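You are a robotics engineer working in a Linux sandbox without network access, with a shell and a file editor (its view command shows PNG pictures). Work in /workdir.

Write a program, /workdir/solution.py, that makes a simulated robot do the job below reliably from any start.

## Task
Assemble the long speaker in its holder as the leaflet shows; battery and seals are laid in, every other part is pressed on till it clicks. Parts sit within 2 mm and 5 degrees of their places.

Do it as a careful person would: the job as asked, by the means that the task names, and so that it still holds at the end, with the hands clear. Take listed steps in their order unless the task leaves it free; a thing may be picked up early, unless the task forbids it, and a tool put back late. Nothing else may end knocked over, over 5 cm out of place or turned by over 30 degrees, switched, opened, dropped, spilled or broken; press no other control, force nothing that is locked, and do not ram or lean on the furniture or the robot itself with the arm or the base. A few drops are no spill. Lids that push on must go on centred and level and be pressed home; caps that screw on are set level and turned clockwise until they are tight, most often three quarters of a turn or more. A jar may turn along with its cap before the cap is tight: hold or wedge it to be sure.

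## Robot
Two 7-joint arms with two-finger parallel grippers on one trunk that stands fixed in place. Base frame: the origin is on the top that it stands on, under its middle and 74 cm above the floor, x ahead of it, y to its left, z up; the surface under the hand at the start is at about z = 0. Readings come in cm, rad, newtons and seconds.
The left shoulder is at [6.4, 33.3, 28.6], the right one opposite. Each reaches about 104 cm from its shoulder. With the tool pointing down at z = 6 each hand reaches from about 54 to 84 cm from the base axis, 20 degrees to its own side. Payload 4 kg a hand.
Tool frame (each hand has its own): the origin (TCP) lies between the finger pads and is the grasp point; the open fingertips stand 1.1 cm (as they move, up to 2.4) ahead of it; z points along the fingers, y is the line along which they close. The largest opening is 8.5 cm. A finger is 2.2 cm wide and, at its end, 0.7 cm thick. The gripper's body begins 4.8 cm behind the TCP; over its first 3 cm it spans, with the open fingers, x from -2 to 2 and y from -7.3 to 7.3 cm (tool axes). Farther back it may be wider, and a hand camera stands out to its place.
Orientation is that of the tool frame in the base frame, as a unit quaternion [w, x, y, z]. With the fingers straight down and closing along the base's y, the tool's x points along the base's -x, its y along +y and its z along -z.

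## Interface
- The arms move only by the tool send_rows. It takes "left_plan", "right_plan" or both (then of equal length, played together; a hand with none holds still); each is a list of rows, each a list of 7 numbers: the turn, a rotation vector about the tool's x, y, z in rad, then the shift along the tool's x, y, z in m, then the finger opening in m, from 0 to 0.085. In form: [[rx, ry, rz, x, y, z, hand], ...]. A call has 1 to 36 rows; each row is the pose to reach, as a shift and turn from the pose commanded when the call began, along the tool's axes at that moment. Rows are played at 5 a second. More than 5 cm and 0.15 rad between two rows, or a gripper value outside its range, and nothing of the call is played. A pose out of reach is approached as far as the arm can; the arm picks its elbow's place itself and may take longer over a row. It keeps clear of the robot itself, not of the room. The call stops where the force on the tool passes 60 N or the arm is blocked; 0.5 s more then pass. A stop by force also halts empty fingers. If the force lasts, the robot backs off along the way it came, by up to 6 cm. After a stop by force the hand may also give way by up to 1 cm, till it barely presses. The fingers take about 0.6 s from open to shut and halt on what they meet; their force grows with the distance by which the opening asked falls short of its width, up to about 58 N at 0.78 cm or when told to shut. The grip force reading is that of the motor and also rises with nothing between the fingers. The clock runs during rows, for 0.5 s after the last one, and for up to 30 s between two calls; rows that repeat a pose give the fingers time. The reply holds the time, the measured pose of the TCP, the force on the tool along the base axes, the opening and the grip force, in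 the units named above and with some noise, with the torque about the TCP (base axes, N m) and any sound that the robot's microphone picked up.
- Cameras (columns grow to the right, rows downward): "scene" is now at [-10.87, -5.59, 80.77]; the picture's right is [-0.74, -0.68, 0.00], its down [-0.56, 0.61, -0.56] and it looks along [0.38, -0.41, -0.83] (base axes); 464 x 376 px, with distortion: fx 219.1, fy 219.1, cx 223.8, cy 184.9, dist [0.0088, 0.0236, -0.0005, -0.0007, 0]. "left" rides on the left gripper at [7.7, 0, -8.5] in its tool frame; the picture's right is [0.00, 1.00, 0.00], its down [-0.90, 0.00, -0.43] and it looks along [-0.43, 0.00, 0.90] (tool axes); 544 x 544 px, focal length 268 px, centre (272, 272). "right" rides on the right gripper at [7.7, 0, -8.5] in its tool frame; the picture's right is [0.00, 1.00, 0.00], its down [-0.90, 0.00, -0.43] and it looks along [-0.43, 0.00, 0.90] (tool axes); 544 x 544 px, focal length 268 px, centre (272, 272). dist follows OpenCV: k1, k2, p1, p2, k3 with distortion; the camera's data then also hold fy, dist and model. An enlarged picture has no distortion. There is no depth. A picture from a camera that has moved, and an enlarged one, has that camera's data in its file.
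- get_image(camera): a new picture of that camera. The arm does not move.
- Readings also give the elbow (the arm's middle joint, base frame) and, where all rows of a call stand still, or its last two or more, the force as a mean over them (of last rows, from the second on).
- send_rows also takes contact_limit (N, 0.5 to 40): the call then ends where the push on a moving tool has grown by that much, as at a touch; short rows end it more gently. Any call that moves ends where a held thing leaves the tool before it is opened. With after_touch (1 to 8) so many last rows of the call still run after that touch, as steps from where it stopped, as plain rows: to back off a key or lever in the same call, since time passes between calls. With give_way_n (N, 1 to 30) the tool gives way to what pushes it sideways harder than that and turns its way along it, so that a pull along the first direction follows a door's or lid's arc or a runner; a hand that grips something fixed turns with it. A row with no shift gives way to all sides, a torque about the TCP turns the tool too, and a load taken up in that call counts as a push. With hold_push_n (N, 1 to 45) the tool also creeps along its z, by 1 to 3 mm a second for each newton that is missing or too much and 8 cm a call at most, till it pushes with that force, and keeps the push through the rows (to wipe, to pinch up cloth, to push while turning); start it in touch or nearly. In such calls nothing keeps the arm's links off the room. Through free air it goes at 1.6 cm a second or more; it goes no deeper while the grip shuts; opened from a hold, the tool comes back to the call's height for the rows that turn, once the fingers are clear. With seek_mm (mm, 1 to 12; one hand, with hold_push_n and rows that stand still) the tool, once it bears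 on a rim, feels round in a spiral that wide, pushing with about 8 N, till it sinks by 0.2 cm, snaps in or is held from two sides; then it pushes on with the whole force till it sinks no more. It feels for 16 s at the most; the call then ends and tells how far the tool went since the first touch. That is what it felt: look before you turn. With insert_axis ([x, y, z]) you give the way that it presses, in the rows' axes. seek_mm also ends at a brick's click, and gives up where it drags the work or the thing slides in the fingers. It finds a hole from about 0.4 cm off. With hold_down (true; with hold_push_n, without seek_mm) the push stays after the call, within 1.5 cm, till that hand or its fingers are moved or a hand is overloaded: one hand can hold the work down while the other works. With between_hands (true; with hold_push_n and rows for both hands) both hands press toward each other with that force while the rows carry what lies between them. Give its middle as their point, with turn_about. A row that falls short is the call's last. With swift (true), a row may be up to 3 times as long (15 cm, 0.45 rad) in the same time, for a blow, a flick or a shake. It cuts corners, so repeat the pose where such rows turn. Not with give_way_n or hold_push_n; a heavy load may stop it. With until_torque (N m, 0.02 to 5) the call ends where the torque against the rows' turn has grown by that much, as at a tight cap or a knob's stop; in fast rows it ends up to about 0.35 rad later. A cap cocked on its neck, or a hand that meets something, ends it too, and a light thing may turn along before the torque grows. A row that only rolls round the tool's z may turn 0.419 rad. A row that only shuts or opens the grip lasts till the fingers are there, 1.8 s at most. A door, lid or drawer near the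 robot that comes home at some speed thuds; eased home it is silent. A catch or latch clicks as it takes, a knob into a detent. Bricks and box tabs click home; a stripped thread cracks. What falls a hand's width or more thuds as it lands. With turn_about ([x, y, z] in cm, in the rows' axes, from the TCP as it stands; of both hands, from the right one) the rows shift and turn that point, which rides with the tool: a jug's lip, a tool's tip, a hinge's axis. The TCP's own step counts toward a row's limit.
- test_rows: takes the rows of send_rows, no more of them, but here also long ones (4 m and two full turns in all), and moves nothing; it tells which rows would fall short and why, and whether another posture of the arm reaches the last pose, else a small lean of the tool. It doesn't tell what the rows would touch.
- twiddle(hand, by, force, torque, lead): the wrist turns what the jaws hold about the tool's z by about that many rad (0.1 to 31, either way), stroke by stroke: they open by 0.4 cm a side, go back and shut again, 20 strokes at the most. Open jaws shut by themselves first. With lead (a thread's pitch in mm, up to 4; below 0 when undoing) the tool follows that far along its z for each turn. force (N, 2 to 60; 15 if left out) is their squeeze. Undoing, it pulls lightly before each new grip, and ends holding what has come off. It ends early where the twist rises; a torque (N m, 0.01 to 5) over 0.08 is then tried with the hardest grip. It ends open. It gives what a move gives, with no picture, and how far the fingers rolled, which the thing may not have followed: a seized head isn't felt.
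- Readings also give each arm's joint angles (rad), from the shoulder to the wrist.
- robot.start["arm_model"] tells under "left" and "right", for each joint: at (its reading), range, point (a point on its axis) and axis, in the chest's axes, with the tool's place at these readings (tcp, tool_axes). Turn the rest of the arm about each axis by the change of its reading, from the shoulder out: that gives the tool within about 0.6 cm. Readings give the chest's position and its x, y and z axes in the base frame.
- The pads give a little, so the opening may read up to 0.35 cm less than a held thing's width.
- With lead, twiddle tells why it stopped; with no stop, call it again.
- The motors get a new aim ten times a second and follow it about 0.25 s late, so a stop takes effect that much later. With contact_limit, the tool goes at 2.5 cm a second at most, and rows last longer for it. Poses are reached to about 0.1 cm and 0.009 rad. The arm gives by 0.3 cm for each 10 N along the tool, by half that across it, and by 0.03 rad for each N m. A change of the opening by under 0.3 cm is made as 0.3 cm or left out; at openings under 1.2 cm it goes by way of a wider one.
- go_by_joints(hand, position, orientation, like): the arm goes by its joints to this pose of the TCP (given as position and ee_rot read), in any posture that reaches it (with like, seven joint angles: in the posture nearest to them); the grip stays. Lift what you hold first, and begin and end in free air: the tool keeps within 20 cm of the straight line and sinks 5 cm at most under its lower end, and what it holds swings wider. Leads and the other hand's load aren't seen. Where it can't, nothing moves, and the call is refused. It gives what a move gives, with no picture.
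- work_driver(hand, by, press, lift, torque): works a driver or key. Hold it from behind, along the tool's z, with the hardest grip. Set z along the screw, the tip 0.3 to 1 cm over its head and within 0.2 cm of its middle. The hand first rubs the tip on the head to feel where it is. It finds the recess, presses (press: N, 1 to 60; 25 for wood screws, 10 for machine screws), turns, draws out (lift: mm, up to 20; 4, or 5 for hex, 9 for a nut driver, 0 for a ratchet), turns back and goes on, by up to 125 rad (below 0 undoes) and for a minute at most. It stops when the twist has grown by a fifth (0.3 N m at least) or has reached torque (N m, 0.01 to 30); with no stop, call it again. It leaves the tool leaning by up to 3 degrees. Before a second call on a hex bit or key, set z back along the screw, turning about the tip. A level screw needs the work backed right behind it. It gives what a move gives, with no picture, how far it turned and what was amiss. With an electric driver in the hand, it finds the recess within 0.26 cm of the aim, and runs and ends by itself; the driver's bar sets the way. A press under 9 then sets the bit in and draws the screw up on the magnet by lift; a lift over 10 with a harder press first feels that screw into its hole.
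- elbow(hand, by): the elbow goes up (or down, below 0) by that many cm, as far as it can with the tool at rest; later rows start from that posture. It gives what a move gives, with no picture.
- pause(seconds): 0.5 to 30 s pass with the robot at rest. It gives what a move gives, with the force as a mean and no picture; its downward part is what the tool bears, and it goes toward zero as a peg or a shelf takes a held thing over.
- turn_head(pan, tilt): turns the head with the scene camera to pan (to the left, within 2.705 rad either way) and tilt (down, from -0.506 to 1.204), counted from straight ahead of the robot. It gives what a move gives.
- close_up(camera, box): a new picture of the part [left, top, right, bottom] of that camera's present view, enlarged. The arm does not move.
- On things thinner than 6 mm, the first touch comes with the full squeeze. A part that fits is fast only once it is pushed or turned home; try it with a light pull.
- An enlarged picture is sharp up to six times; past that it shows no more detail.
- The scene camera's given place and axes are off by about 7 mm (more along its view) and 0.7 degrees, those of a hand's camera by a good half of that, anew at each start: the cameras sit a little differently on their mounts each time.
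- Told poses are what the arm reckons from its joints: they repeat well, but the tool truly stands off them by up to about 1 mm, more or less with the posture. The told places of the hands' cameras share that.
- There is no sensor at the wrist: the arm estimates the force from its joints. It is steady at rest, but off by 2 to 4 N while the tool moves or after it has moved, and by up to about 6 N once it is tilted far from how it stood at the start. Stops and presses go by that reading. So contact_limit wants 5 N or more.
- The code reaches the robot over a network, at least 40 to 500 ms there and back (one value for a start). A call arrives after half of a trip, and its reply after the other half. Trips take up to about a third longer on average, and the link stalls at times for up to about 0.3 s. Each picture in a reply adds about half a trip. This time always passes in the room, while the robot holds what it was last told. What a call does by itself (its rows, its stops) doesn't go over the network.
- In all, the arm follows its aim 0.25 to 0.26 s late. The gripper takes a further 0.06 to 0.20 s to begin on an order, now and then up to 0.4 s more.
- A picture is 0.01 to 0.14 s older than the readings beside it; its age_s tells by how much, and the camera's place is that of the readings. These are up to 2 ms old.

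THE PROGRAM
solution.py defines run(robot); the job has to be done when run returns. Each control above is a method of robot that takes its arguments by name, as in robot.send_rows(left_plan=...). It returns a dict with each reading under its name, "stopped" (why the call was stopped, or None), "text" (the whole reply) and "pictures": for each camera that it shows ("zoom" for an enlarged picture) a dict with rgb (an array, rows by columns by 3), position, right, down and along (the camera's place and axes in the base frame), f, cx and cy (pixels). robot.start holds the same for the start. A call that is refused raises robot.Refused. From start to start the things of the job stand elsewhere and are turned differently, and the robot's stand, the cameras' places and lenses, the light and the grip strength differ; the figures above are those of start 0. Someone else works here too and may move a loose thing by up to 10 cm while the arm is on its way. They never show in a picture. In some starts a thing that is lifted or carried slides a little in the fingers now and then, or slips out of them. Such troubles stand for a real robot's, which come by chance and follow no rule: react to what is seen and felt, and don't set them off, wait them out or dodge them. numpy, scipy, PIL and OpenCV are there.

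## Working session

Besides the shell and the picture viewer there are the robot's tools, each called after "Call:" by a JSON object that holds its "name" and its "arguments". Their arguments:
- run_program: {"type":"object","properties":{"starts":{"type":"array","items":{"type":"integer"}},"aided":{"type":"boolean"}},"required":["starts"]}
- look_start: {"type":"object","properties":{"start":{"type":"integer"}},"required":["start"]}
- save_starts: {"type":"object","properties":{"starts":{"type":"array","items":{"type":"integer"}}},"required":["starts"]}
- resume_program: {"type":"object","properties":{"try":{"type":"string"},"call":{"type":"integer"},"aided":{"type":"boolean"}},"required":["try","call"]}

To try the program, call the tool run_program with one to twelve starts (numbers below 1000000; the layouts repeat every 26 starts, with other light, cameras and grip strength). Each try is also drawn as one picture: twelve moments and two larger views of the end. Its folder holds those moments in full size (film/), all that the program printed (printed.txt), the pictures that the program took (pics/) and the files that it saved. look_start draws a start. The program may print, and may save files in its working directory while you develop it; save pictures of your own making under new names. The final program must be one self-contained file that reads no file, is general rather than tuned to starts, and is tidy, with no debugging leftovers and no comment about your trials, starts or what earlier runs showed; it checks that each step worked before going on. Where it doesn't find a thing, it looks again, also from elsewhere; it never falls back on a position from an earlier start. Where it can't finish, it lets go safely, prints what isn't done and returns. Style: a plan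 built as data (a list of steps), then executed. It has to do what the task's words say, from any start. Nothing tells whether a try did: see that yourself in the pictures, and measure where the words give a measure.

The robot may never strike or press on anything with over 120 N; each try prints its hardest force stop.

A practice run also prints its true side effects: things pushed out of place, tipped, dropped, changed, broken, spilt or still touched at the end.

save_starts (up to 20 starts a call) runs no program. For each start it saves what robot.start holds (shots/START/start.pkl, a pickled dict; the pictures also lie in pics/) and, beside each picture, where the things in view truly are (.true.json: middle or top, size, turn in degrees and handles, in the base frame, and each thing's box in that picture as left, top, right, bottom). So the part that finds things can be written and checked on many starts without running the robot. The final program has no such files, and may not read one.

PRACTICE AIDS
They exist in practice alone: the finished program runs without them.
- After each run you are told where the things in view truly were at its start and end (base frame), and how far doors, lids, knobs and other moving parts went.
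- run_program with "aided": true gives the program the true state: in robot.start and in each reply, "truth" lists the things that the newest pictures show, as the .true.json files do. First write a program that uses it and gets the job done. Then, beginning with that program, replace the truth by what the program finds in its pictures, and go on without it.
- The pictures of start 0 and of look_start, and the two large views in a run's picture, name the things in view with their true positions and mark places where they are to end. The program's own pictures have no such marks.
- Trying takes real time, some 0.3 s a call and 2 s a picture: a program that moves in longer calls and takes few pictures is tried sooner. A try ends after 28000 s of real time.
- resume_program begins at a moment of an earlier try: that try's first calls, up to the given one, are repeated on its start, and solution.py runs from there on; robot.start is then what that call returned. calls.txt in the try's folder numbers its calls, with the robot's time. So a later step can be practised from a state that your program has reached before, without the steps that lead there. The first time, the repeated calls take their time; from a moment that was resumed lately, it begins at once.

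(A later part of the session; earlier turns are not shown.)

```bash
cd /workdir; cat src/h_job.py
```

```text
# ---------------------------------------------------------------- doing the job

ATTEMPTS, PATIENCE, TIPPINGS = 16, 4, 3
LOOKS = 6
POOR_GRIP = 3.5


class Search:
    """Tells where the way into a seat most likely is, given the places where the part caught."""

    def __init__(self, free_along):
        self.spots = np.stack(np.meshgrid(*[np.linspace(-0.4, 0.4, 81)] * 2), axis=-1).reshape(-1, 2)
        self.odds = np.exp(-(self.spots ** 2).sum(1) / (2 * 0.1 ** 2))
        self.window = np.array([np.inf if free_along else 0.055, 0.055])
        self.hops_left = 12 if free_along else 30

    def next_after(self, missed):
        self.hops_left -= 1
        if self.hops_left < 0:
            raise Trouble("it does not go in")
        self.odds *= 1 - 0.95 * np.exp(-(((self.spots - missed) / self.window) ** 4).sum(1))
        return self.spots[self.odds.argmax()]


def wiping_path(centre, radius):
    """Tool poses that sweep the corners of the shut fingertips round a circle, each no lower than at the centre."""
    corners = np.array([(1.1 * x, 0.72 * y, tip_ahead(0)) for x in BOTH for y in BOTH]) @ centre[:3, :3].T
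    path = []
    for angle in np.linspace(0, 4 * np.pi, 33):
        places = np.outer(np.arange(0, 2, 0.02), turn("z", angle)[:, 0]) - corners.mean(0) * (1, 1, 0)
        radii = np.linalg.norm((places[:, None] + corners)[..., :2], axis=2)
        last = (radii.max(1) < min(1.4 + 0.15 * angle, radius)).sum()
        outer = radii[last] > min(1.5, radii[last].max() - 0.3)
        path.append(shifted(centre, places[last] + (corners[:, 2].min() - corners[outer, 2].min()) * UP))
    return path


@dataclass
class Way:
    """A part, the frame of it that a hold is to take, and the spot where it is laid down if not at its seat."""
    cost: float
    part: Part
    frame: np.ndarray
    hold: Hold
    spot: np.ndarray = None


def unfinished(lean, before):
    """The cost of setting a part down at a lean, from which it falls either upright or into another lie."""
    if lean < 0.45:
        return 15 * lean ** 2
    return 10 + 3 * lean + 30 * max(lean - 1.5, 0) if lean < before - 0.5 else 35


class Job:
    def __init__(self, robot):
        self.scene = Scene()
        self.hands = {side: Hand(robot, side) for side in SHOULDER}
        self.hand = None
        self.hold, self.picked_from, self.failed_holds, self.pressed_in_vain = None, None, [], False
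        self.spots, self.unseen, self.tried = None, None, []
        self.shell, self.before = None, None
        self.tippings, self.spilt_at = 0, None

    # -- moving about

    def travel(self, hand, goal):
        """Takes the hand to the goal: an empty one high and by the joints, a full one along a low line if it can."""
        balls, things = gripper_balls(round(hand.width, 1)), self.scene.obstacles(hand.part)
        if hand.part:
            balls = np.vstack([balls, placed(hand.held, balls_of(hand.part.kind.shape))])
        floor = 26 if self.scene.shell is None else 2.5 if hand.part else 10
        far = np.abs(joints_for(hand.side, goal) - hand.joints).max() > 0.35
        tipping = abs(goal[2, 2] - hand.pose[2, 2]) > 0.3
        swings, glides = [(self.swing, max(floor, 5) + more) for more in (0, 10, 20)], [(self.glide, floor)]
        moves = swings + glides if far and (tipping or not hand.part) else glides + swings
        if not any(move(hand, goal, balls, things, height) for move, height in moves):
            raise Trouble(f"there is no way for the {hand.side} hand")

    @staticmethod
    def glide(hand, goal, balls, things, floor):
        way = route(hand, goal, balls, things, min(floor, max(bottom(tool, balls) for tool in (hand.pose, goal))))
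        stops = [way[0], *way, way[-1], goal] if way else []
        for first in range(0, len(stops), 12):
            hand.lift_elbow()
            try:
                hand.go(*stops[first:first + 12], stride=1.5 if hand.part else 3.0)
            except OutOfReach:
                return False
        return bool(way)

    @staticmethod
    def swing(hand, goal, balls, things, floor):
        start, way = swing_route(hand, goal, balls, things, floor)
        if way and (start[2, 3] > hand.pose[2, 3] or not hand.part and abs(hand.opening - hand.width) > 0.3):
            hand.go(start)
        arrived = bool(way) and all(map(hand.swing_to, way))
        if arrived:
            hand.go(goal)
        return arrived

    def park(self, hand):
        """Folds the arm up, turned away from the other one as far as the room allows."""
        outward = np.sign(SHOULDER[hand.side][1])
        for swing in outward * np.arange(1.3, -0.3, -0.15):
            tool = pose(SHOULDER[hand.side] + turn("z", swing) @ (27, 0, 10), turn("z", swing + np.pi) @ DOWN)
            if room_for(hand.side, tool, gripper_balls(WIDE_OPEN), self.scene.things()) >= 3:
                return self.travel(hand, tool)

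    def bring(self, side, opening, goal):
        """Brings the empty hand of that side to the goal, with the other one out of its way."""
        hand = self.hands[side]
        if self.hand is not hand:
            self.park(self.hands["left" if side == "right" else "right"])
            self.hand = hand
        if hand.mount_error is None:
            hand.calibrate()
        hand.opening = opening
        self.travel(hand, goal)
        return hand

    # -- finding things

    def find_workplace(self):
        """Finds the shell in its holder and the leaflet behind it, then the parts."""
        scene = self.scene
        for side, tool in FIRST_OUTLOOKS:
            overview = self.bring(side, WIDE_OPEN, tool).look_round()
            view, spots = overview.among(scene.things()), lattice(range(6, 61, 3), range(-75, 46, 3))
            for seen in sightings(view, SHELL_IN_HOLDER, 2, spots[view.shows(spots)])[:2]:
                if self.confirm_workplace(view, seen.frame):
                    self.spots = scene.table_spots()
                    self.unseen = np.ones(len(self.spots))
                    return self.take_stock(overview)
        raise Trouble("the holder and the leaflet are not to be seen")

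    def confirm_workplace(self, overview, frame):
        scene = self.scene
        view = self.hand.look_at(SHELL_IN_HOLDER, frame, 1, scene.things())
        holder = find([view], SHELL_IN_HOLDER, frame, (0.3, 0.3, 0.03, 0.002, 0.002, 0.02))
        ways_round = [on_table(holder.frame) @ flat_pose(0, 0, 0, yaw) for yaw in (0, np.pi)]
        bench = max(ways_round, key=lambda way: way[0, 1])
        foot = bench @ pose((0, 23, 0))
        leaflet = find([overview], LEAFLET, leaflet_frame(foot), (3, 1.5, 0.01, 0.002, 0.002, 0.05), foot, 0.3)
        if min(holder.match, leaflet.match) < 0.5:
            return False
        view = view.among([(Shape(9.0, SHELL.blocks[0]), bench)])
        scene.shell = max(ways_round, key=lambda way: fit([view], FITTINGS, way, (0.1, 0.1, 0.03, 0, 0, 0.005)).match)
        scene.bench = bench
        scene.furniture += [(SURROUNDINGS, bench), (LEAFLET, leaflet.frame)]
        return True

    def survey(self, kinds, fallen=None):
        """Looks over the table from one place after another till no part of these kinds is missing."""
        for look in range(LOOKS):
            if (look or not fallen) and not any(map(self.scene.missing, kinds)):
                return
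            things, balls = self.scene.things(), gripper_balls(WIDE_OPEN)
            free = [(side, tool) for side, tool in outlooks()
                    if reaches(side, tool) and room_for(side, tool, balls, things) >= 3]
            worth = [in_sight(tool, self.spots, things) @ self.unseen * (1 if side == self.hand.side else 0.7)
                     for side, tool in free]
            side, tool = free[np.argmax(worth)]
            self.take_stock(self.bring(side, WIDE_OPEN, tool).look_round(), fallen)

    def look_down(self, side, tool):
        view = self.bring(side, WIDE_OPEN, tool).look_at(HOLDER, self.scene.shell, 1)
        self.scene.align(view)
        return view

    def note_holder(self):
        """Keeps a picture of the holder from straight above, so that a part that falls onto it will stand out."""
        scene, things = self.scene, self.scene.things()
        tools = [scene.shell @ pose(26 * UP, turn("z", yaw) @ DOWN @ turn("y", lean)) @ pose(-MOUNT[:3, 3])
                 for yaw in np.arange(0, 2 * np.pi, np.pi / 8) for lean in (0, -0.25, -0.5)]
        tools = [tool for tool in tools if in_sight(tool, carry(scene.shell, HOLDER.corners), []).all()]
        outlook = min(product(SHOULDER, tools), key=lambda pair: strain(*pair, WIDE_OPEN, things, 1.5) + np.abs(
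            joints_for(*pair) - self.hands[pair[0]].joints).max() + 5 * (pair[0] != self.hand.side))
        self.before = outlook, self.look_down(*outlook)

    def search_holder(self, kind):
        """Looks for a part of that kind where the holder looks unlike it did before the step; tells whether one is there."""
        scene, shape, (outlook, before) = self.scene, kind.shape, self.before
        view = self.look_down(*outlook)
        changed, scale = changes(before, view), view.focal / (view.eye[2] - 3)
        on_holder = HOLDER.box.outside(carry(inverse(scene.shell), view.points_at(3))) < 1
        density = cv2.GaussianBlur(changed * on_holder, (0, 0), 0.5 * shape.radius * scale)
        if density.max() < 0.12:
            return False
        places = [view.points_at(level + shape.middle[2]).reshape(-1, 3)[density.argmax()] for level in (1.5, 4.8)]
        close = self.hand.look_at(shape, pose(places[0]), shape.radius, scene.things())
        close.mask = sample(cv2.dilate(changed, np.ones((7, 7))), view.project(close.points_at(3)))
        found = max((identify(close, kind, place) for place in places), key=lambda found: merit(close, shape, found.frame))
        if found.match > 0.3:
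            scene.loose.append(Part(kind, found.frame, close, on_holder=True))
        return found.match > 0.3

    def search_round(self, place, kind):
        """Looks for a part of that kind however it lies, first near the place."""
        scene = self.scene
        self.spots, self.tried = np.vstack([scene.table_spots(), scene.shell_spots()]), []
        self.unseen = 0.03 + np.exp(-(np.linalg.norm(self.spots[:, :2] - place[:2], axis=1) / 10) ** 2)
        self.survey([kind], kind)

    def take_stock(self, overview, fallen=None):
        """Forgets the parts that are gone from the view, and adds the missing ones that it shows."""
        scene = self.scene
        scene.align(overview)
        for part in [part for part in scene.loose if part.view is None]:
            view = overview.among(scene.things(part))
            shown = view.shows(carry(part.frame, part.kind.shape.corners + 0.1 * UP))
            found = locate(view, part.kind, part.frame) if shown.mean() > 0.5 else Fit(part.frame, 0.0)
            if found.match > (0.6 if part.doubtful else 0.3):
                part.frame, part.doubtful = on_table(found.frame), False
            elif shown.all():
                scene.loose.remove(part)
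        for kind in sorted(filter(scene.missing, KINDS), key=lambda kind: kind is fallen):
            (self.pick_out_fallen if kind is fallen else self.pick_out_upright)(overview.among(scene.things()), kind)
        self.unseen *= 1 - 0.9 * in_sight(self.hand.pose, self.spots, scene.things())

    def seen_upright(self, view, kind):
        """The likeliest sightings of a kind that stands on the table."""
        spots = self.spots[view.shows(self.spots + 0.5 * UP) & (self.spots[:, 2] == 0)]
        return [found for found in (sightings(view, kind.shape, kind.turns, spots)[:4] if len(spots) else [])
                if found.match > 0.3 and not self.scene.taken(kind, found.frame)]

    def pick_out_upright(self, view, kind):
        """Takes an enlarged look at each of the likeliest sightings of a kind, and keeps the best ones as parts."""
        scene, looks, seen = self.scene, [], [found.frame for found in self.seen_upright(view, kind)]
        while seen and scene.missing(kind):
            frame, seen = seen[0], [other for other in seen if gap(other, seen[0]) > 1.5]
            looks.append(recognise(self.hand.look_at(kind.shape, frame, 1.5, scene.things()), kind, frame[:3, 3]))
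            for found in sorted(looks, key=lambda found: -found.match):
                if found.match > (0.65 if seen else 0.42) and scene.missing(kind) and not scene.taken(kind, found.frame):
                    scene.loose.append(Part(kind, on_table(found.frame), doubtful=found.match < 0.6))

    def pick_out_fallen(self, view, kind):
        """Takes an enlarged look at the oddest places in the view, and keeps what looks most like the kind."""
        scene, looks = self.scene, []
        fixed, reach = [view.known[0], *scene.furniture], kind.shape.radius
        places = [(carry(found.frame, kind.shape.middle), (found.match / 0.6) ** 8) for found in self.seen_upright(view, kind)]
        places += [(place, strength) for place, strength in odd_places(view) if clearance(as_balls([place]), fixed) > 0.8]
        places = [(place, strength * self.interest(place)) for place, strength in places]
        places = [place for place, interest in sorted(places, key=lambda pair: -pair[1]) if interest > 0]
        while places and len(looks) < 5 and all(found.match < 0.55 for found, _ in looks):
            place, places = places[0], [other for other in places if np.linalg.norm((other - places[0])[:2]) > reach]
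            self.tried.append(place)
            close = self.hand.look_at(kind.shape, pose(place), min(1.5 * reach, reach + 2), scene.things())
            found = identify(close, kind, place, may_be_hidden=False)
            looks.append((replace(found, match=found.match * (not scene.taken(kind, found.frame))), close))
        for found, close in sorted(looks, key=lambda look: -look[0].match)[:1]:
            if found.match > 0.42:
                scene.loose.append(Part(kind, found.frame, close, doubtful=found.match < 0.55))

    def interest(self, place):
        """How likely a place is for what is sought: less so where it has been looked for, and on other parts."""
        gaps = np.linalg.norm(self.spots[:, :2] - place[:2], axis=1)
        covered = clearance(as_balls([place]), [(part.kind.shape, part.frame) for part in self.scene.loose]) < 0.4
        doubts = covered + sum(np.linalg.norm((place - other)[:2]) < 2 for other in self.tried)
        return (gaps.min() < 3) * np.sqrt(self.unseen[gaps.argmin()]) * 0.4 ** doubts

    def sight_shell(self, step, shape, cover):
        """Finds the shell's frame from the shape's edges round the step's seat; tells whether they are to be seen."""
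        scene = self.scene
        view = self.hand.look_at(SHELL, scene.shell, 0, [(step.kind.shape, cover)])
        found = find([view], shape, scene.shell, (0.2, 0.2, 0.05, 0.002, 0.002, 0.005), scene.shell @ pose(step.seat))
        if found.match > 0.4:
            self.shell = found.frame
< truncated lines 271-422 >
...ollow([shifted(goal, -0.5 * UP)], 0.15, contact_limit=6)
        part.lost = tilt_of(spot) > 3 * UPRIGHT or abs(hand.pose[2, 3] - goal[2, 3]) > 0.3
        hand.part, part.frame = None, on_table(part.frame)
        hand.set_opening(hand.width + 1.0)
        hand.rise(HOVER)

    def way_to_drag(self, part):
        """A shift after which the part is easier to take, and a hold on its top that can draw it there."""
        scene, chance = self.scene, np.random.default_rng(len(self.failed_holds))
        slides = sorted(scene.slides(part), key=lambda slide: slide[1] + 0.4 * np.linalg.norm(slide[0]) + chance.random())
        holds = sorted(holds_of(part.kind, tips(0, 0, -0.1, ALONG)), key=self.bother)
        for shift, _ in slides[:8]:
            things = [(shape, shifted(frame, -share * shift)) for shape, frame in scene.round_about(part) for share in (0, 0.5, 1)]
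            things.append((part.kind.shape, shifted(part.frame, -0.4 * UP)))
            for hold, summit in product(holds, summits(part.kind, part.frame)):
                frames = [flat_pose(*summit, yaw_of(scene.shell) + k * np.pi / 2) for k in range(4)]
                cost, frame = best_twin(hold, frames, 0, things, 0.03)
                if cost < np.inf:
                    return shift, replace(hold, tool=inverse(part.frame) @ frame @ hold.tool)
        raise Trouble("no hand can get at it where it lies")

    def drag(self, part):
        """Sets the fingertips on top of the part and draws it to where there is more room to take it."""
        self.hold, self.pressed_in_vain = None, False
        shift, hold = self.way_to_drag(part)
        hand = self.hover_over(part, hold.side, 0.0, part.frame @ hold.tool)
        tool = part.frame @ hold.tool
        hand.go(shifted(tool, 1.2 * UP), stride=1, contact_limit=10)
        hand.follow([shifted(tool, -1.2 * UP)], 0.15, contact_limit=6)
        pressing = shifted(hand.pose, -7 * give_of(hold.side, tool) @ UP)
        hand.play([pressing] * 2, loaded=True)
        hand.follow([shifted(pressing, shift + 0.3 * unit(shift))] * 2, 0.25, loaded=True, contact_limit=18)
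        hand.follow([shifted(hand.pose, HOVER * UP)], 0.5)

    def fetch(self, step):
        """Takes a part for the step, upright and in a hold that can seat it; a poor grip is not tried twice running."""
        for _ in range(10):
            if not self.scene.parts(step.kind):
                raise Trouble("it is not to be found")
            way = self.choose(step)
            if way is None or all(hold and hold.grip.cost > POOR_GRIP for hold in (way.hold, self.hold)):
                self.drag(way.part if way else self.scene.parts(step.kind)[-1])
                raise Trouble("it had to be drawn aside")
            if self.inspect(way):
                hand = self.hand
                self.take(way.part, way.hold)
                if way.spot is None:
                    self.sight_held((0.1, 0.025 + abs(hand.width - way.hold.grip.width), 0.025, 0.005, 0.005, 0.02))
                    hand.rise(1.5)
                    return way.part
                hand.rise(1.5)
                self.lay_down(way.spot)
                if way.part.lost:
                    self.scene.loose.remove(way.part)
                    self.search_round(way.spot[:3, 3], way.part.kind)
        raise Trouble("no hold suits it")

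    def tip_out(self, part):
        """Turns the held shell over above a free place, rocks it there, and turns it back."""
        hand, tool = self.hand, self.scene.tipping(part, self.hold)[1]
        self.travel(hand, tool)
        part.to_tip, self.spilt_at, way_round = False, tool[:3, 3], -np.copysign(np.pi, hand.joints[6])
        hand.go(*(tool @ flat_pose(0, 0, 0, share * way_round) for share in (0.5, 1, 1.25, 0.8, 1.1, 0.5, 0)))

    def peeking(self, tool):
        """The tool pose moved aside so far that a long part in the hand leaves the shell's rim in view."""
        hand, scene, shape = self.hand, self.scene, self.hand.part.kind.shape
        rim, balls = carry(scene.shell, SHELL.blocks[0].outline(0.5)[0] + 4.8 * UP), gripper_balls(round(hand.width, 1))
        places = [shifted(tool, scene.shell[:3, 0] * way) for way in (-3.5, 3.5) if shape.radius > 6]
        places = [there for there in places
                  if reaches(hand.side, there) and room_for(hand.side, there, balls, scene.things(hand.part)) > 0.5]
        return max([tool, *places], key=lambda there: in_sight(there, rim, [(shape, there @ hand.held)]).sum())

    def aim_at_seat(self, step):
        """Brings the held part over its seat; gives the tool pose that seats the part."""
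        hand, scene, part = self.hand, self.scene, self.hand.part
        height = max(assembly(scene.done).high[2] - step.seat[2], 0) + 1.0
        for _ in range(3):
            cost, seat = scene.seat_strain(self.hold, step, part, hand.joints[6])
            if cost == np.inf:
                break
            seat = inverse(scene.shell) @ seat
            self.travel(hand, self.peeking(shifted(scene.shell @ seat, height * UP) @ inverse(hand.held)))
            if not self.sight_held((0.05, 0.03, 0.03, 0.01, 0.03, 0.02)):
                if not self.sight_shell(step, assembly(scene.done), part.frame):
                    raise Trouble("the shell is not to be seen")
                return self.shell @ seat @ inverse(hand.held)
        raise Trouble("it cannot be seated as it is held")

    def hemmed_in(self):
        """Whether the held part has no room to move across the shell."""
        hand, across, ends = self.hand, self.scene.shell[:3, 1], []
        start = shifted(hand.pose, 0.06 * UP)
        for side in (*BOTH, 0):
            hand.play([shifted(start, 0.18 * side * across)] * 3, loaded=True)
            ends.append((hand.pose[:3, 3] + GIVE * hand.force) @ across)
        return ends[0] - ends[1] < 0.18

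    def lower(self, step, goal):
        """Lowers the held part to its seat, feeling for the way in where it catches."""
        hand, axes = self.hand, self.scene.shell[:3, :2]
        search, hop = Search(step.free_along), np.zeros(3)
        hand.go(at_height(goal, hand.pose[2, 3]), stride=1)
        hand.follow([shifted(goal, 2.2 * UP)], 0.8, contact_limit=8)
        rest = hand.force
        while True:
            hand.follow([shifted(goal, hop - 0.25 * UP)], 0.15, contact_limit=6)
            caught = hand.pose[2, 3] - goal[2, 3]
            if caught < step.entry or caught < step.entry + 0.18 and self.hemmed_in():
                return
            while hand.pose[2, 3] - goal[2, 3] > max(caught - 0.15, step.entry - 0.08):
                missed = (hand.pose[:3, 3] - goal[:3, 3]) * (1, 1, 0)
                hand.aim = shifted(hand.aim, 0.6 * (missed - hop - GIVE * (hand.force - rest) * (1, 1, 0)))
                hop = axes @ search.next_after(missed @ axes)
                over, aside = (shifted(goal, place + (caught + 0.15) * UP) for place in (missed, hop))
                hand.play([over, over, aside, aside, *[shifted(aside, -0.45 * UP)] * 2], loaded=True)

    def let_go(self):
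        """Frees the fingers; where the shell leaves them no room to open, they slide off the part's end."""
        hand, grip = self.hand, self.hold.grip
        hand.part = None
        for slide in (grip.slide, 0.8, 0.8):
            hand.set_opening(grip.width + grip.slack + 0.1 * (grip.slide > 0))
            if grip.slide:
                hand.follow([shifted(hand.pose, self.scene.shell[:3, 0] * slide)] * 2, 0.25)
                hand.set_opening(grip.width - 0.6)
            if hand.width < hand.opening + 0.3:
                break
        hand.follow([shifted(hand.pose, 4 * UP)], 0.5)

    def put_in(self, step):
        """Takes a part to the step's seat and leaves it there."""
        part = self.fetch(step)
        if part.to_tip:
            self.tip_out(part)
        goal = self.aim_at_seat(step)
        self.lower(step, goal)
        if step.clicks and not self.hold.grip.drop:
            self.hand.press(13, self.hand.pose[2, 3] - goal[2, 3] + 0.15)
        self.let_go()
        self.pressed_in_vain = False
        return part

    def wipe(self, step, tool):
        """Sweeps the shut fingertips round just over the collar, so that a ring that has caught on it drops."""
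        hand, opening = self.hand, self.hand.opening
        path = wiping_path(pose((*carry(self.shell, step.seat)[:2], tool[2, 3] + 0.24), tool[:3, :3]), step.collar + 0.17)
        hand.opening = 0.0
        hand.go(shifted(path[0], UP), stride=0.8)
        hand.follow([*path, path[0], shifted(path[0], UP)], 0.3)
        hand.opening = opening

    def hover_to_press(self, step, part):
        """Brings a hand over the step's seat; gives the tool pose in which its fingertips are on the seated part."""
        scene = self.scene
        seats, things = twins(step.kind, scene.shell @ pose(step.seat)), scene.things(part)

        def strain_of(hold):
            cost, seat = best_twin(hold, seats, hold.grip.width, things, 0.02)
            return cost + 80 * step.clicks * give_of(hold.side, seat @ hold.tool)[2, 2], seat

        hold = next(iter(self.ranked(step.kind, step.kind.presses, strain_of)), None)
        if hold is None:
            raise Trouble("no hand can press it")
        tool = self.shell @ inverse(scene.shell) @ strain_of(hold)[1] @ hold.tool
        self.bring(hold.side, hold.grip.width, shifted(tool, HOVER * UP))
        return tool

    def press_home(self, step, part):
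        """Presses the part with the fingertips: firmly where it has to click, else lightly."""
        tool, hand = self.hover_to_press(step, part), self.hand
        if step.collar:
            self.wipe(step, tool)
        hand.go(shifted(tool, 1.2 * UP), stride=1, contact_limit=10)
        hand.follow([shifted(tool, -0.3 * UP)], 0.15, contact_limit=6)
        hand.press(52 if step.clicks else 12, 0.8)
        hand.follow([shifted(hand.pose, UP)], 0.5)
        hand.rise(HOVER - 1)

    def sits(self, step, part):
        """Makes sure by sight that a part that is only laid in lies in its seat."""
        frame, aside, above = self.sight_seat(step)
        if frame is None:
            part.lost = True
            raise Trouble("it is not at its seat")
        part.frame = frame
        return aside < 0.2 and above < (0.22 if step.collar else 0.45)

    def clicks(self):
        return sum(hand.clicks for hand in self.hands.values())

    def install(self, step, part, clicks):
        """Puts a part in, unless one already lies at the seat, and presses till it is home."""
        part = part or self.put_in(step)
        for _ in range(3):
            if not step.clicks or self.clicks() == clicks:
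                self.press_home(step, part)
            if self.clicks() > clicks if step.clicks else self.sits(step, part):
                self.scene.loose.remove(part)
                self.scene.done += (self.scene.todo.pop(0),)
                return
        self.pressed_in_vain = True
        raise Trouble("it does not click" if step.clicks else "it lies askew")

    def free_hand(self):
        """Backs the hand off, and lays down what it holds: at a free spot, or else where it came from."""
        hand = self.hand
        if not hand.part:
            hand.set_opening(max(hand.opening, hand.width + 0.3))
        hand.follow([shifted(hand.pose, np.clip(15 - hand.pose[2, 3], 0, HOVER) * UP)], 0.5, contact_limit=20)
        if hand.part:
            hold = replace(self.hold, tool=inverse(hand.held))
            spot = self.scene.spot_for(hand.part, hold, landing(hand.part.kind, hand.part.frame, hold)[0])
            self.lay_down(self.picked_from if spot is None else spot)

    def left_in_seat(self, step):
        """The part that lies at the step's seat and only has to be pressed, if there is one."""
        self.shell = self.scene.shell
        for part in self.scene.parts(step.kind):
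            if not self.pressed_in_vain and gap(pose(part.middle), self.shell @ pose(step.seat)) < 0.8:
                self.hover_to_press(step, part)
                frame, aside, above = self.sight_seat(step)
                if aside < 0.3 and above < step.entry + 0.3:
                    part.frame, part.lost = frame, False
                    return part
        return None

    def recover(self, step, clicks):
        """Empties the hand and looks again round the place of the trouble; gives a part that has got into its seat."""
        scene, place = self.scene, self.hand.pose[:3, 3]
        self.failed_holds.append(self.hold)
        if step.clicks and self.clicks() > clicks:
            self.hand.part = None
            self.free_hand()
            return min(scene.parts(step.kind), key=lambda part: gap(part.frame, scene.shell @ pose(step.seat)))
        self.free_hand()
        if part := self.left_in_seat(step):
            return part
        in_doubt = step.kind.domed or len(self.failed_holds) % 3 == 0
        for part in scene.parts(step.kind):
            part.lost |= in_doubt or part.view is not None or scene.over_shell(part.middle)
        scene.loose = [part for part in scene.loose if not part.lost]
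        if not (scene.missing(step.kind) and self.before and self.search_holder(step.kind)):
            self.search_round(place, step.kind)
        return self.left_in_seat(step)

    def prepare(self):
        """Finds what has been tipped out of the shell, and notes how the holder looks before a step."""
        place, self.spilt_at = self.spilt_at, None
        for kind in KINDS:
            if place is not None and self.scene.missing(kind):
                self.search_round(place, kind)
        self.note_holder()

    def perform(self, step):
        """Tries a step till it is done, or till it has to wait for the shell to be tipped out."""
        self.failed_holds, self.pressed_in_vain, clicks = [], False, self.clicks()
        for attempt in range(ATTEMPTS):
            try:
                part = self.recover(step, clicks) if attempt else self.prepare()
                if not part and attempt >= PATIENCE and self.tippings < TIPPINGS and self.scene.may_be_trapped(step.kind):
                    self.tippings += 1
                    return self.scene.plan_tipping()
                return self.install(step, part, clicks)
            except Exception as trouble:
                print(f"{step.name}: {trouble}")
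        raise Trouble(f"the {step.name} could not be put in")


def run(robot):
    job = Job(robot)
    try:
        job.find_workplace()
        job.survey(KINDS)
        while job.scene.todo:
            job.perform(job.scene.todo[0])
    except Exception as trouble:
        print(f"Stopped: {trouble}")
    try:
        job.free_hand()
        job.park(job.hand)
    except Exception as trouble:
        print(f"While drawing back: {trouble}")
    undone = [step.name for step in job.scene.todo]
    print(f"Not done: {', '.join(undone)}." if undone else "The speaker is assembled.")
```

```bash
cd /workdir; sed -n 268,425p src/h_job.py
```

```text
        found = find([view], shape, scene.shell, (0.2, 0.2, 0.05, 0.002, 0.002, 0.005), scene.shell @ pose(step.seat))
        if found.match > 0.4:
            self.shell = found.frame
            scene.move_shell(found.frame)
        return found.match > 0.4

    def sight_seat(self, step):
        """The frame of a part that lies at the step's seat, and how far it is aside and above; none where none does."""
        scene, shape = self.scene, step.kind.shape
        self.hand.set_opening(WIDE_OPEN)
        self.sight_shell(step, (assembly if shape.radius < 6 else in_holder)(scene.done), scene.shell @ pose(step.seat))
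        seat = self.shell @ pose(step.seat)
        view = self.hand.look_at(shape, seat, 0.8, [(assembly(scene.done), scene.shell)])
        found = find([view], shape, seat, (0.15, 0.15, 0.15, 0.05, 0.05, 0.03 * (step.kind.turns != ROUND)))
        if found.match < 0.45 or not (colours_fit(view, shape, found.frame) or view.evidence(shape, found.frame) > 0.55):
            return None, np.inf, np.inf
        errors = carry(inverse(seat) @ found.frame, shape.corners * (0.8, 0.8, 0)) - shape.corners * (0.8, 0.8, 0)
        return found.frame, np.linalg.norm(errors[:, :2], axis=1).max(), errors[:, 2].max()

    # -- choosing holds

    def bother(self, hold):
        """What a hold costs wherever it is used: more with the idle hand, and where the like has failed."""
        return hold.cost + 1.5 * (hold.side != self.hand.side) + 1.2 * sum(map(hold.resembles, self.failed_holds)) ** 2

    def ranked(self, kind, grips, strain_of):
        """The feasible holds with their costs, the cheapest first."""
        costs = {hold: self.bother(hold) + strain_of(hold)[0] for hold in holds_of(kind, grips)}
        return {hold: costs[hold] for hold in sorted(costs, key=costs.get) if costs[hold] < np.inf}

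    def ways_to_seat(self, step, part):
        """Ways to pick an upright part: for its seat at once, or to regrip it at a spot."""
        scene, kind = self.scene, part.kind
        picking = self.ranked(kind, kind.grips, lambda hold: scene.pick_strain(hold, part, twins(kind, part.frame)))
        seating = self.ranked(kind, kind.grips, lambda hold: scene.seat_strain(hold, step, part))
        frames = {hold: scene.pick_strain(hold, part, twins(kind, part.frame))[1] for hold in picking}
        ways = [Way(seating[hold] + picking[hold], part, frames[hold], hold) for hold in seating if hold in picking]
        pairs = [(picking[first] + 2 * seating[second] + REGRIP_COST, first, second)
                 for first in list(picking)[:3] for second in list(seating)[:2]]
        for cost, first, second in sorted(pairs, key=lambda pair: pair[0]):
            if all(cost < way.cost for way in ways) and (spot := scene.spot_for(part, first, second=second)) is not None:
                ways.append(Way(cost, part, frames[first], first, spot))
        return ways

    def ways_to_right(self, part):
        """A way to pick a part however it lies: to turn it towards upright, or to lay it where that can be done.

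        On the holder a sure grip matters more than a quick turn.
        """
        scene, kind, frame = self.scene, part.kind, part.frame
        haste = 0.15 if part.on_holder else 1.0
        plans = [(self.bother(hold) + haste * unfinished(lean_of(kind, turned), lean_of(kind, frame)), hold, turned)
                 for hold in grabs(kind, frame) for turned in (turned_up(kind, frame, hold), frame)]
        plans.sort(key=lambda plan: plan[0])
        handiest = next((hold for _, hold, _ in plans if straddles(kind, frame, hold)), None)
        for hopeful in (True, False):
            strains = ((scene.pick_strain(hold, part, [frame])[0], cost, hold, turned) for cost, hold, turned in plans
                       if (turned is not frame) == hopeful and straddles(kind, frame, hold))
            feasible = [(cost + strain + 8 * drop, hold, lie)
                        for strain, cost, hold, turned in islice((entry for entry in strains if entry[0] < np.inf), 25)
                        for lie, drop in [landing(kind, turned, hold)]]
            for cost, hold, lie in sorted(feasible, key=lambda entry: entry[0])[:4]:
                stuck = lean_of(kind, lie) > max(lean_of(kind, frame) - 0.5, 0.45)
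                if (spot := scene.spot_for(part, hold, lie, handiest if stuck else None)) is not None:
                    return [Way(cost + REGRIP_COST, part, frame, hold, spot)]
        return []

    def ways_to_clear(self, part):
        """Ways to take a neighbour away that lies close to the part."""
        scene, ways, balls = self.scene, [], placed(part.frame, balls_of(part.kind.shape))

        def close(other, frame):
            return frame is None or clearance(balls, [(other.kind.shape, frame)]) < 2

        for other in scene.loose:
            if other is not part and other.view is None and close(other, other.frame):
                frames = twins(other.kind, other.frame)
                picking = self.ranked(other.kind, other.kind.grips, lambda hold: scene.pick_strain(hold, other, frames))
                ways += [Way(CLEARING_COST + picking[hold], other, scene.pick_strain(hold, other, frames)[1], hold, spot)
                         for hold in list(picking)[:2] if not close(other, spot := scene.spot_for(other, hold))]
        return ways

    def choose(self, step):
        """The handiest way to get on with a part for the step, if there is one; a part that has fallen comes first."""
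        ways, parts = [], self.scene.parts(step.kind)
        for part in [part for part in parts if part.view] or parts:
            ways += tilt_of(part.frame) < UPRIGHT and self.ways_to_seat(step, part) or self.ways_to_right(part)
            ways += [] if part.doubtful else self.ways_to_clear(part)
        return min(ways, key=lambda way: way.cost, default=None)

    # -- handling parts

    def hover_over(self, part, side, opening, tool):
        """Brings the hand over a tool pose at the part, and makes sure where the holder is if that is near."""
        scene, hand = self.scene, self.bring(side, opening, shifted(tool, HOVER * UP))
        if HOLDER.box.outside(carry(inverse(scene.shell), part.middle)) < 2:
            scene.align(hand.look_at(HOLDER, scene.shell, 0))
        return hand

    def inspect(self, way):
        """Brings the hand over the part and looks at it; tells whether it lies as the hold needs it to."""
        scene, part, kind, self.hold = self.scene, way.part, way.part.kind, way.hold
        opening = np.clip(way.hold.grip.width + 2.5, 5.0 if part.view else 0.0, WIDE_OPEN)
        hand = self.hover_over(part, way.hold.side, opening, way.frame @ way.hold.tool)
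        if part.on_holder:
            found = Fit(part.frame, 1.0)
        else:
            view = hand.look_at(kind.shape, way.frame, 1.0, scene.things(part))
            found = identify(view, kind, part.middle, (part.view, way.frame)) if part.view else locate(view, kind, way.frame)
        if found.match < (0.33 if part.view and not part.doubtful else 0.4):
            scene.decoys += [part.frame] if part.doubtful else []
            scene.loose.remove(part)
            raise Trouble("it is no longer where it was")
        part.frame = twin_like(kind, found.frame, way.frame) if part.view else on_table(found.frame)
        part.frame, part.doubtful = min(ways_up(kind, part.frame), key=lambda frame: tilt_of(frame) > np.pi - 0.5), False
        return (angle_between(part.frame, way.frame) < 0.2 and (way.spot is not None or tilt_of(part.frame) < UPRIGHT)
                and scene.pick_strain(way.hold, part, [part.frame], 0.08)[0] < np.inf)

    def take(self, part, hold):
        """Closes the fingers on the part that the hand is over."""
        hand, grip, tool = self.hand, hold.grip, part.frame @ hold.tool
        hand.opening = grip.opening
        depth = carry(part.frame, part.kind.shape.skin)[:, 2].max() - bottom(tool, gripper_balls(grip.opening))
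        hand.go(shifted(tool, (depth + 0.5) * UP), contact_limit=15)
        if hand.follow([tool, tool], 0.4, contact_limit=10) and hand.pose[2, 3] > tool[2, 3] + 0.2:
            raise Trouble("the fingers meet something")
        hand.set_opening(grip.width - grip.squeeze)
        while not grip.seats and hand.width < hand.opening + 0.12 and hand.opening > max(grip.width - 1.5, 0.2):
            hand.set_opening(hand.opening - 0.4)
        hand.part, hand.held, self.picked_from = part, inverse(hand.pose) @ part.frame, part.frame
        part.view, part.on_holder = None, False
        hand.feel_part()

    def sight_held(self, leeway):
        """Finds how the part really lies in the hand, and tells whether it has slid; a small one then has to be laid down."""
        hand, part, shape = self.hand, self.hand.part, self.hand.part.kind.shape
        view, pads = hand.look_at(shape, part.frame, 0.6), hand.pose @ pose((0, 0, tip_ahead(hand.width) - 0.3))
        steady = fit([view], shape, part.frame, leeway, pads)
        moved = find([view], shape, part.frame, (0.25, leeway[1] + 0.025, 0.25, 0.01, 0.08, 0.02), pads)
        slid = moved.match > steady.match + 0.1 and view.apart(shape, steady.frame, moved.frame) > 0.12
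        part.frame = moved.frame if slid else steady.frame
        hand.held = inverse(hand.pose) @ part.frame
        if (moved.match < 0.58 or shape.radius < 3 or self.hold.grip.slide) if slid else steady.match < 0.28:
            raise Trouble("it has slid in the fingers")
        if slid:
            self.hold = replace(self.hold, tool=inverse(hand.held))
        return slid

    def lay_down(self, spot):
        """Puts the held part on the table; how it lies is not known unless it was set down upright."""
        hand, part = self.hand, self.hand.part
        goal = spot @ inverse(hand.held)
        self.travel(hand, shifted(goal, 2.5 * UP))
        if not hand.follow([shifted(goal, 0.9 * UP)], 0.6, contact_limit=10):
            hand.follow([shifted(goal, -0.5 * UP)], 0.15, contact_limit=6)
        part.lost = tilt_of(spot) > 3 * UPRIGHT or abs(hand.pose[2, 3] - goal[2, 3]) > 0.3
        hand.part, part.frame = None, on_table(part.frame)
        hand.set_opening(hand.width + 1.0)
```

```bash
cd /workdir; cat src/g_scene.py; diff src/b_models.py src_v5/b_models.py
```

```text
# ---------------------------------------------------------------- the plan

@dataclass(frozen=True)
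class Step:
    """A part and its seat (x, y, z of its underside) in the shell's frame.

    Once it is less than entry over the seat it is past every edge that could catch it. A part that does not click is
    only laid in; a ring goes over a collar of the given radius.
    """
    name: str
    kind: Kind
    seat: tuple
    entry: float
    free_along: bool = False
    clicks: bool = True
    collar: float = 0.0


PLAN = [
    Step("battery", BATTERY, (-5.0, 0, 1.2), 0.35, clicks=False),
    Step("battery clip", CLIP, (-3.6, 0, 1.9), 0.3, free_along=True),
    Step("board", BOARD, (4.8, 0, 1.8), 0.35),
    Step("module", MODULE, (2.1, 0, 1.96), 0.27, free_along=True),
    Step("baffle", BAFFLE, (0, 0, 4.23), 0.35),
    Step("first seal", SEAL, (-6.6, 0, 5.23), 0.55, clicks=False, collar=1.8),
    Step("second seal", SEAL, (2.8, 0, 5.23), 0.55, clicks=False, collar=1.8),
    Step("first driver", DRIVER, (-6.6, 0, 3.78), 0.45),
    Step("second driver", DRIVER, (2.8, 0, 3.78), 0.45),
    Step("bass disc", DISC, (-1.9, 0, 4.73), 0.3),
    Step("button", BUTTON, (7.6, -1.5, 5.35), 0.4),
    Step("knob", KNOB, (7.6, 1.1, 5.35), 0.4),
    Step("grille", GRILLE, (-1.9, 0, 5.23), 0.35),
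]


def shell_step(assembled):
    """The step that sets the shell, as far as it is assembled, into the holder; the hand leans far enough to tip it over."""
    shape = Shape(0.1, *(block.moved(0, 0, -0.8) for block in assembled.blocks))
    grip = Grip(0, ACROSS, 5.6, 1.9, 4.0, slack=1.0, squeeze=0.5, leans=(0.75, 1.0), gape=1.5)
    return Step("shell", Kind("shell", shape, 1, (grip,), tips(0, 4.6, 4.0, ACROSS)), (0, 0, 0.8), 1.2, clicks=False)


@cache
def assembly(steps):
    """The parts of these steps in their seats; the bare holder where there are none."""
    blocks = [block.moved(*step.seat) for step in steps for block in step.kind.shape.blocks]
    return Shape(0.1, *blocks) if steps else HOLDER


@cache
def in_holder(steps):
    return Shape(0.15, *assembly(steps).blocks, *HOLDER.blocks) if steps else HOLDER


# ---------------------------------------------------------------- what lies where

REGRIP_COST, CLEARING_COST = 5.0, 20.0
UPRIGHT = 0.04


@dataclass(eq=False)
class Part:
    """A loose part. One that has fallen keeps the view in which it was found; a doubtful one may be something else.

    One that was seen to be new on the holder needs no second look.
    """
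    kind: Kind
    frame: np.ndarray
    view: View = None
    doubtful: bool = False
    on_holder: bool = False
    to_tip: bool = False
    lost: bool = False

    @property
    def middle(self):
        return carry(self.frame, self.kind.shape.middle)


class Scene:
    """The furniture, the steps that are done and those still to do, and the loose parts that have been seen."""

    def __init__(self):
        self.furniture = [(TRUNK, np.eye(4))]
        self.bench, self.shell = None, None
        self.done, self.todo = (shell_step(SHELL),), list(PLAN)
        self.loose, self.decoys = [], []

    def things(self, without=None):
        built = [] if self.shell is None else [(assembly(self.done), self.shell), (HOLDER, self.shell)]
        return self.furniture + built + [(part.kind.shape, part.frame) for part in self.loose if part is not without]

    def obstacles(self, without):
        """The things as a passing hand takes them: all but the furniture are solid boxes."""
        return self.furniture + [(shape.hull, frame) for shape, frame in self.things(without)[len(self.furniture):]]

    def parts(self, kind):
        return [part for part in self.loose if part.kind is kind]

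    def missing(self, kind):
        return sum(step.kind is kind for step in self.todo) > len(self.parts(kind))

    def over_shell(self, place):
        return HOLDER.box.outside(carry(inverse(self.shell), place)) < 0

    def in_shell(self, part):
        return bool(self.done) and CAVITY.outside(carry(inverse(self.shell), part.middle)) < 0

    def may_be_trapped(self, kind):
        """Whether the shell is still open, and no part of that kind is known to be outside it."""
        return bool(self.done) and any(step.kind is BAFFLE for step in self.todo[1:]) and all(map(self.in_shell, self.parts(kind)))

    def plan_tipping(self):
        """Makes the shell a loose part that has to go in first, and after it a battery that no clip holds yet."""
        kept = self.done[:-1] if self.done[-1].kind is BATTERY else self.done
        step = shell_step(assembly(kept))
        self.loose = [part for part in self.loose if not self.in_shell(part)]
        self.loose.append(Part(step.kind, self.shell @ pose(step.seat), on_holder=True, to_tip=True))
        self.done, self.todo = (), [step, *self.done[len(kept):], *self.todo]

    def move_shell(self, frame):
        for part in self.loose:
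            if part.on_holder:
                part.frame = on_table(frame) @ inverse(self.shell) @ part.frame
        self.shell = on_table(frame)

    def align(self, view):
        """Puts the shell where this view shows it, so that what else the view shows fits in with it."""
        found = find([view], in_holder(self.done), self.shell, (0.25, 0.25, 0.02, 0, 0, 0.003), grain=0.08)
        if found.match > 0.45 and len(view.edges(in_holder(self.done), found.frame)[0]) > 80:
            self.move_shell(found.frame)

    def taken(self, kind, frame):
        """Whether something known lies at the frame that could be mistaken for a part of this kind."""
        seats = [self.shell @ pose(step.seat) for step in self.done if step.kind is kind]
        return any(gap(other, frame) < 1.2 for other in [*seats, *self.decoys, *(part.frame for part in self.loose)])

    def table_spots(self):
        """Places on the table where a part might lie."""
        spots = carry(self.bench, lattice(range(-30, 58, 3), range(-33, 41, 3)))
        fixed = [*self.furniture, (HOLDER, self.shell)]
        return spots[[clearance(np.array([[*spot[:2], 0.5, 0]]), fixed) > 0.2 for spot in spots]]

    def shell_spots(self):
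        """Places on the holder and the shell where a part might have fallen, each as high as what is there."""
        spots = lattice(np.arange(-11, 11.1, 2.75), (-4.3, 0, 4.3)) + 0.8 * UP
        for block in assembly(self.done).blocks:
            spots[:, 2] = np.maximum(spots[:, 2], block.top * (block.outside(spots) < 0))
        return carry(self.shell, spots)

    def places(self, part):
        """Places on the table within the work area, those nearest to the part and to the holder first."""
        places = carry(self.bench, lattice(range(-24, 41, 4), range(-24, 21, 4)))
        return sorted(places, key=lambda place: np.linalg.norm(place - [part.middle, self.shell[:3, 3]], axis=1).sum())

    def free_frames(self, part, lie, room):
        """For each place on the table, the frames in which the part has that much room in that lie."""
        shape, things = part.kind.shape, self.things(part)
        for place in self.places(part):
            if clearance(as_balls([place]), things) > room:
                frames = [flat_pose(*place, yaw) @ lie for yaw in np.arange(0, 2 * np.pi, np.pi / 12)]
                yield [frame for frame in frames if clearance(placed(frame, balls_of(shape)), things) > room]

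    def spot_for(self, part, first, lie=np.eye(4), second=None):
        """A frame at which the first hold can lay the part down in that lie, and the second can take it up."""
        things, start = self.things(part), joints_for(first.side, part.frame @ first.tool)
        for frames in chain(self.free_frames(part, lie, 2.8), self.free_frames(part, lie, 1.2)):
            for frame in sorted(frames, key=lambda frame: np.abs(joints_for(first.side, frame @ first.tool) - start).max()):
                if best_twin(first, [frame], first.grip.width + 1.0, things, 0.8)[0] < 1.5 and (second is None or best_twin(
                        second, twins(part.kind, frame) if tilt_of(lie) < UPRIGHT else [frame],
                        second.grip.width + 1.0, things, 0.8)[0] < 1.5):
                    return frame
        return None

    def tipping(self, part, hold):
        """A cost and a level tool pose over a free place, in which the wrist can roll the held part right over."""
        things, start = self.things(part), joints_for(hold.side, part.frame @ hold.tool)
        balls = np.vstack([gripper_balls(hold.grip.width), placed(inverse(hold.tool), balls_of(part.kind.shape))])
        swept = np.vstack([placed(flat_pose(0, 0, 0, roll), balls) for roll in np.arange(0, 2 * np.pi, np.pi / 8)])
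        level = pose(axes=DOWN @ turn("y", np.pi / 2))
        level = shifted(level, (2.5 - bottom(level, swept)) * UP)
        options = [((3 - room) ** 2 / 2 + 2 * np.abs(joints_for(hold.side, tool) - start).max() ** 2, tool)
                   for place in self.places(part) if (room := clearance(as_balls([place], 7), things)) > -4
                   for yaw in np.arange(0, 2 * np.pi, np.pi / 12) if reaches(hold.side, tool := flat_pose(*place, yaw) @ level)]
        options.sort(key=lambda option: option[0])
        return next((option for option in options if room_for(hold.side, option[1], swept, things) > 1.5), (np.inf, None))

    def round_about(self, part):
        """The things as they hem a part in: the shell is solid from outside, and has thick walls from inside."""
        walls = [(THICK_WALLS if self.in_shell(part) else SHELL.hull, self.shell)] if self.done else []
        return self.things(part) + walls

    def pick_strain(self, hold, part, frames, slack=0.0):
        """Loose things may be brushed aside for a pick, but not the shell or the holder."""
        needed = (-0.03 if self.over_shell(part.middle) else -0.3) - slack
        return best_twin(hold, frames, hold.grip.opening, self.round_about(part), needed)

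    def slides(self, part):
        """Level shifts that the part has room for, each with the cost of taking it from there."""
        kind, things = part.kind, self.round_about(part)
        skin = carry(part.frame, kind.shape.skin[::len(kind.shape.skin) // 400 + 1]) + 0.15 * UP
        touching = min(clearance(as_balls(skin), things), 0) - 0.06
        holds = [hold for hold in grabs(kind, part.frame) if hold.side == "left" and not hold.lean]
        holds = sorted((hold for hold in holds if straddles(kind, part.frame, hold)), key=lambda hold: hold.cost)[:60]
        hands = [(hold.cost, placed(part.frame @ hold.tool, gripper_balls(hold.grip.opening))) for hold in holds]
        for yaw in yaw_of(self.shell) + np.arange(0, 2 * np.pi, np.pi / 8):
            shifts = np.outer(np.arange(0.25, 5.1, 0.25), turn("z", yaw)[:, 0])
            for shift in list(takewhile(lambda shift: clearance(as_balls(skin + shift), things) > touching, shifts))[::-3]:
                yield shift, min((cost + 30 * max(0.2 - clearance(balls + np.r_[shift, 0], things), 0) for cost, balls in hands), default=0)

    def seat_strain(self, hold, step, part, wrist=None):
        if not hold.grip.seats:
            return np.inf, None
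        frames = twins(step.kind, self.shell @ pose(step.seat + hold.grip.drop * UP))[:1 if hold.grip.slide else None]
        cost, frame = best_twin(hold, frames, hold.grip.width + hold.grip.slack, self.things(part), -0.03, wrist)
        return cost + (self.tipping(part, hold)[0] if part.to_tip and cost < np.inf else 0), frame
```

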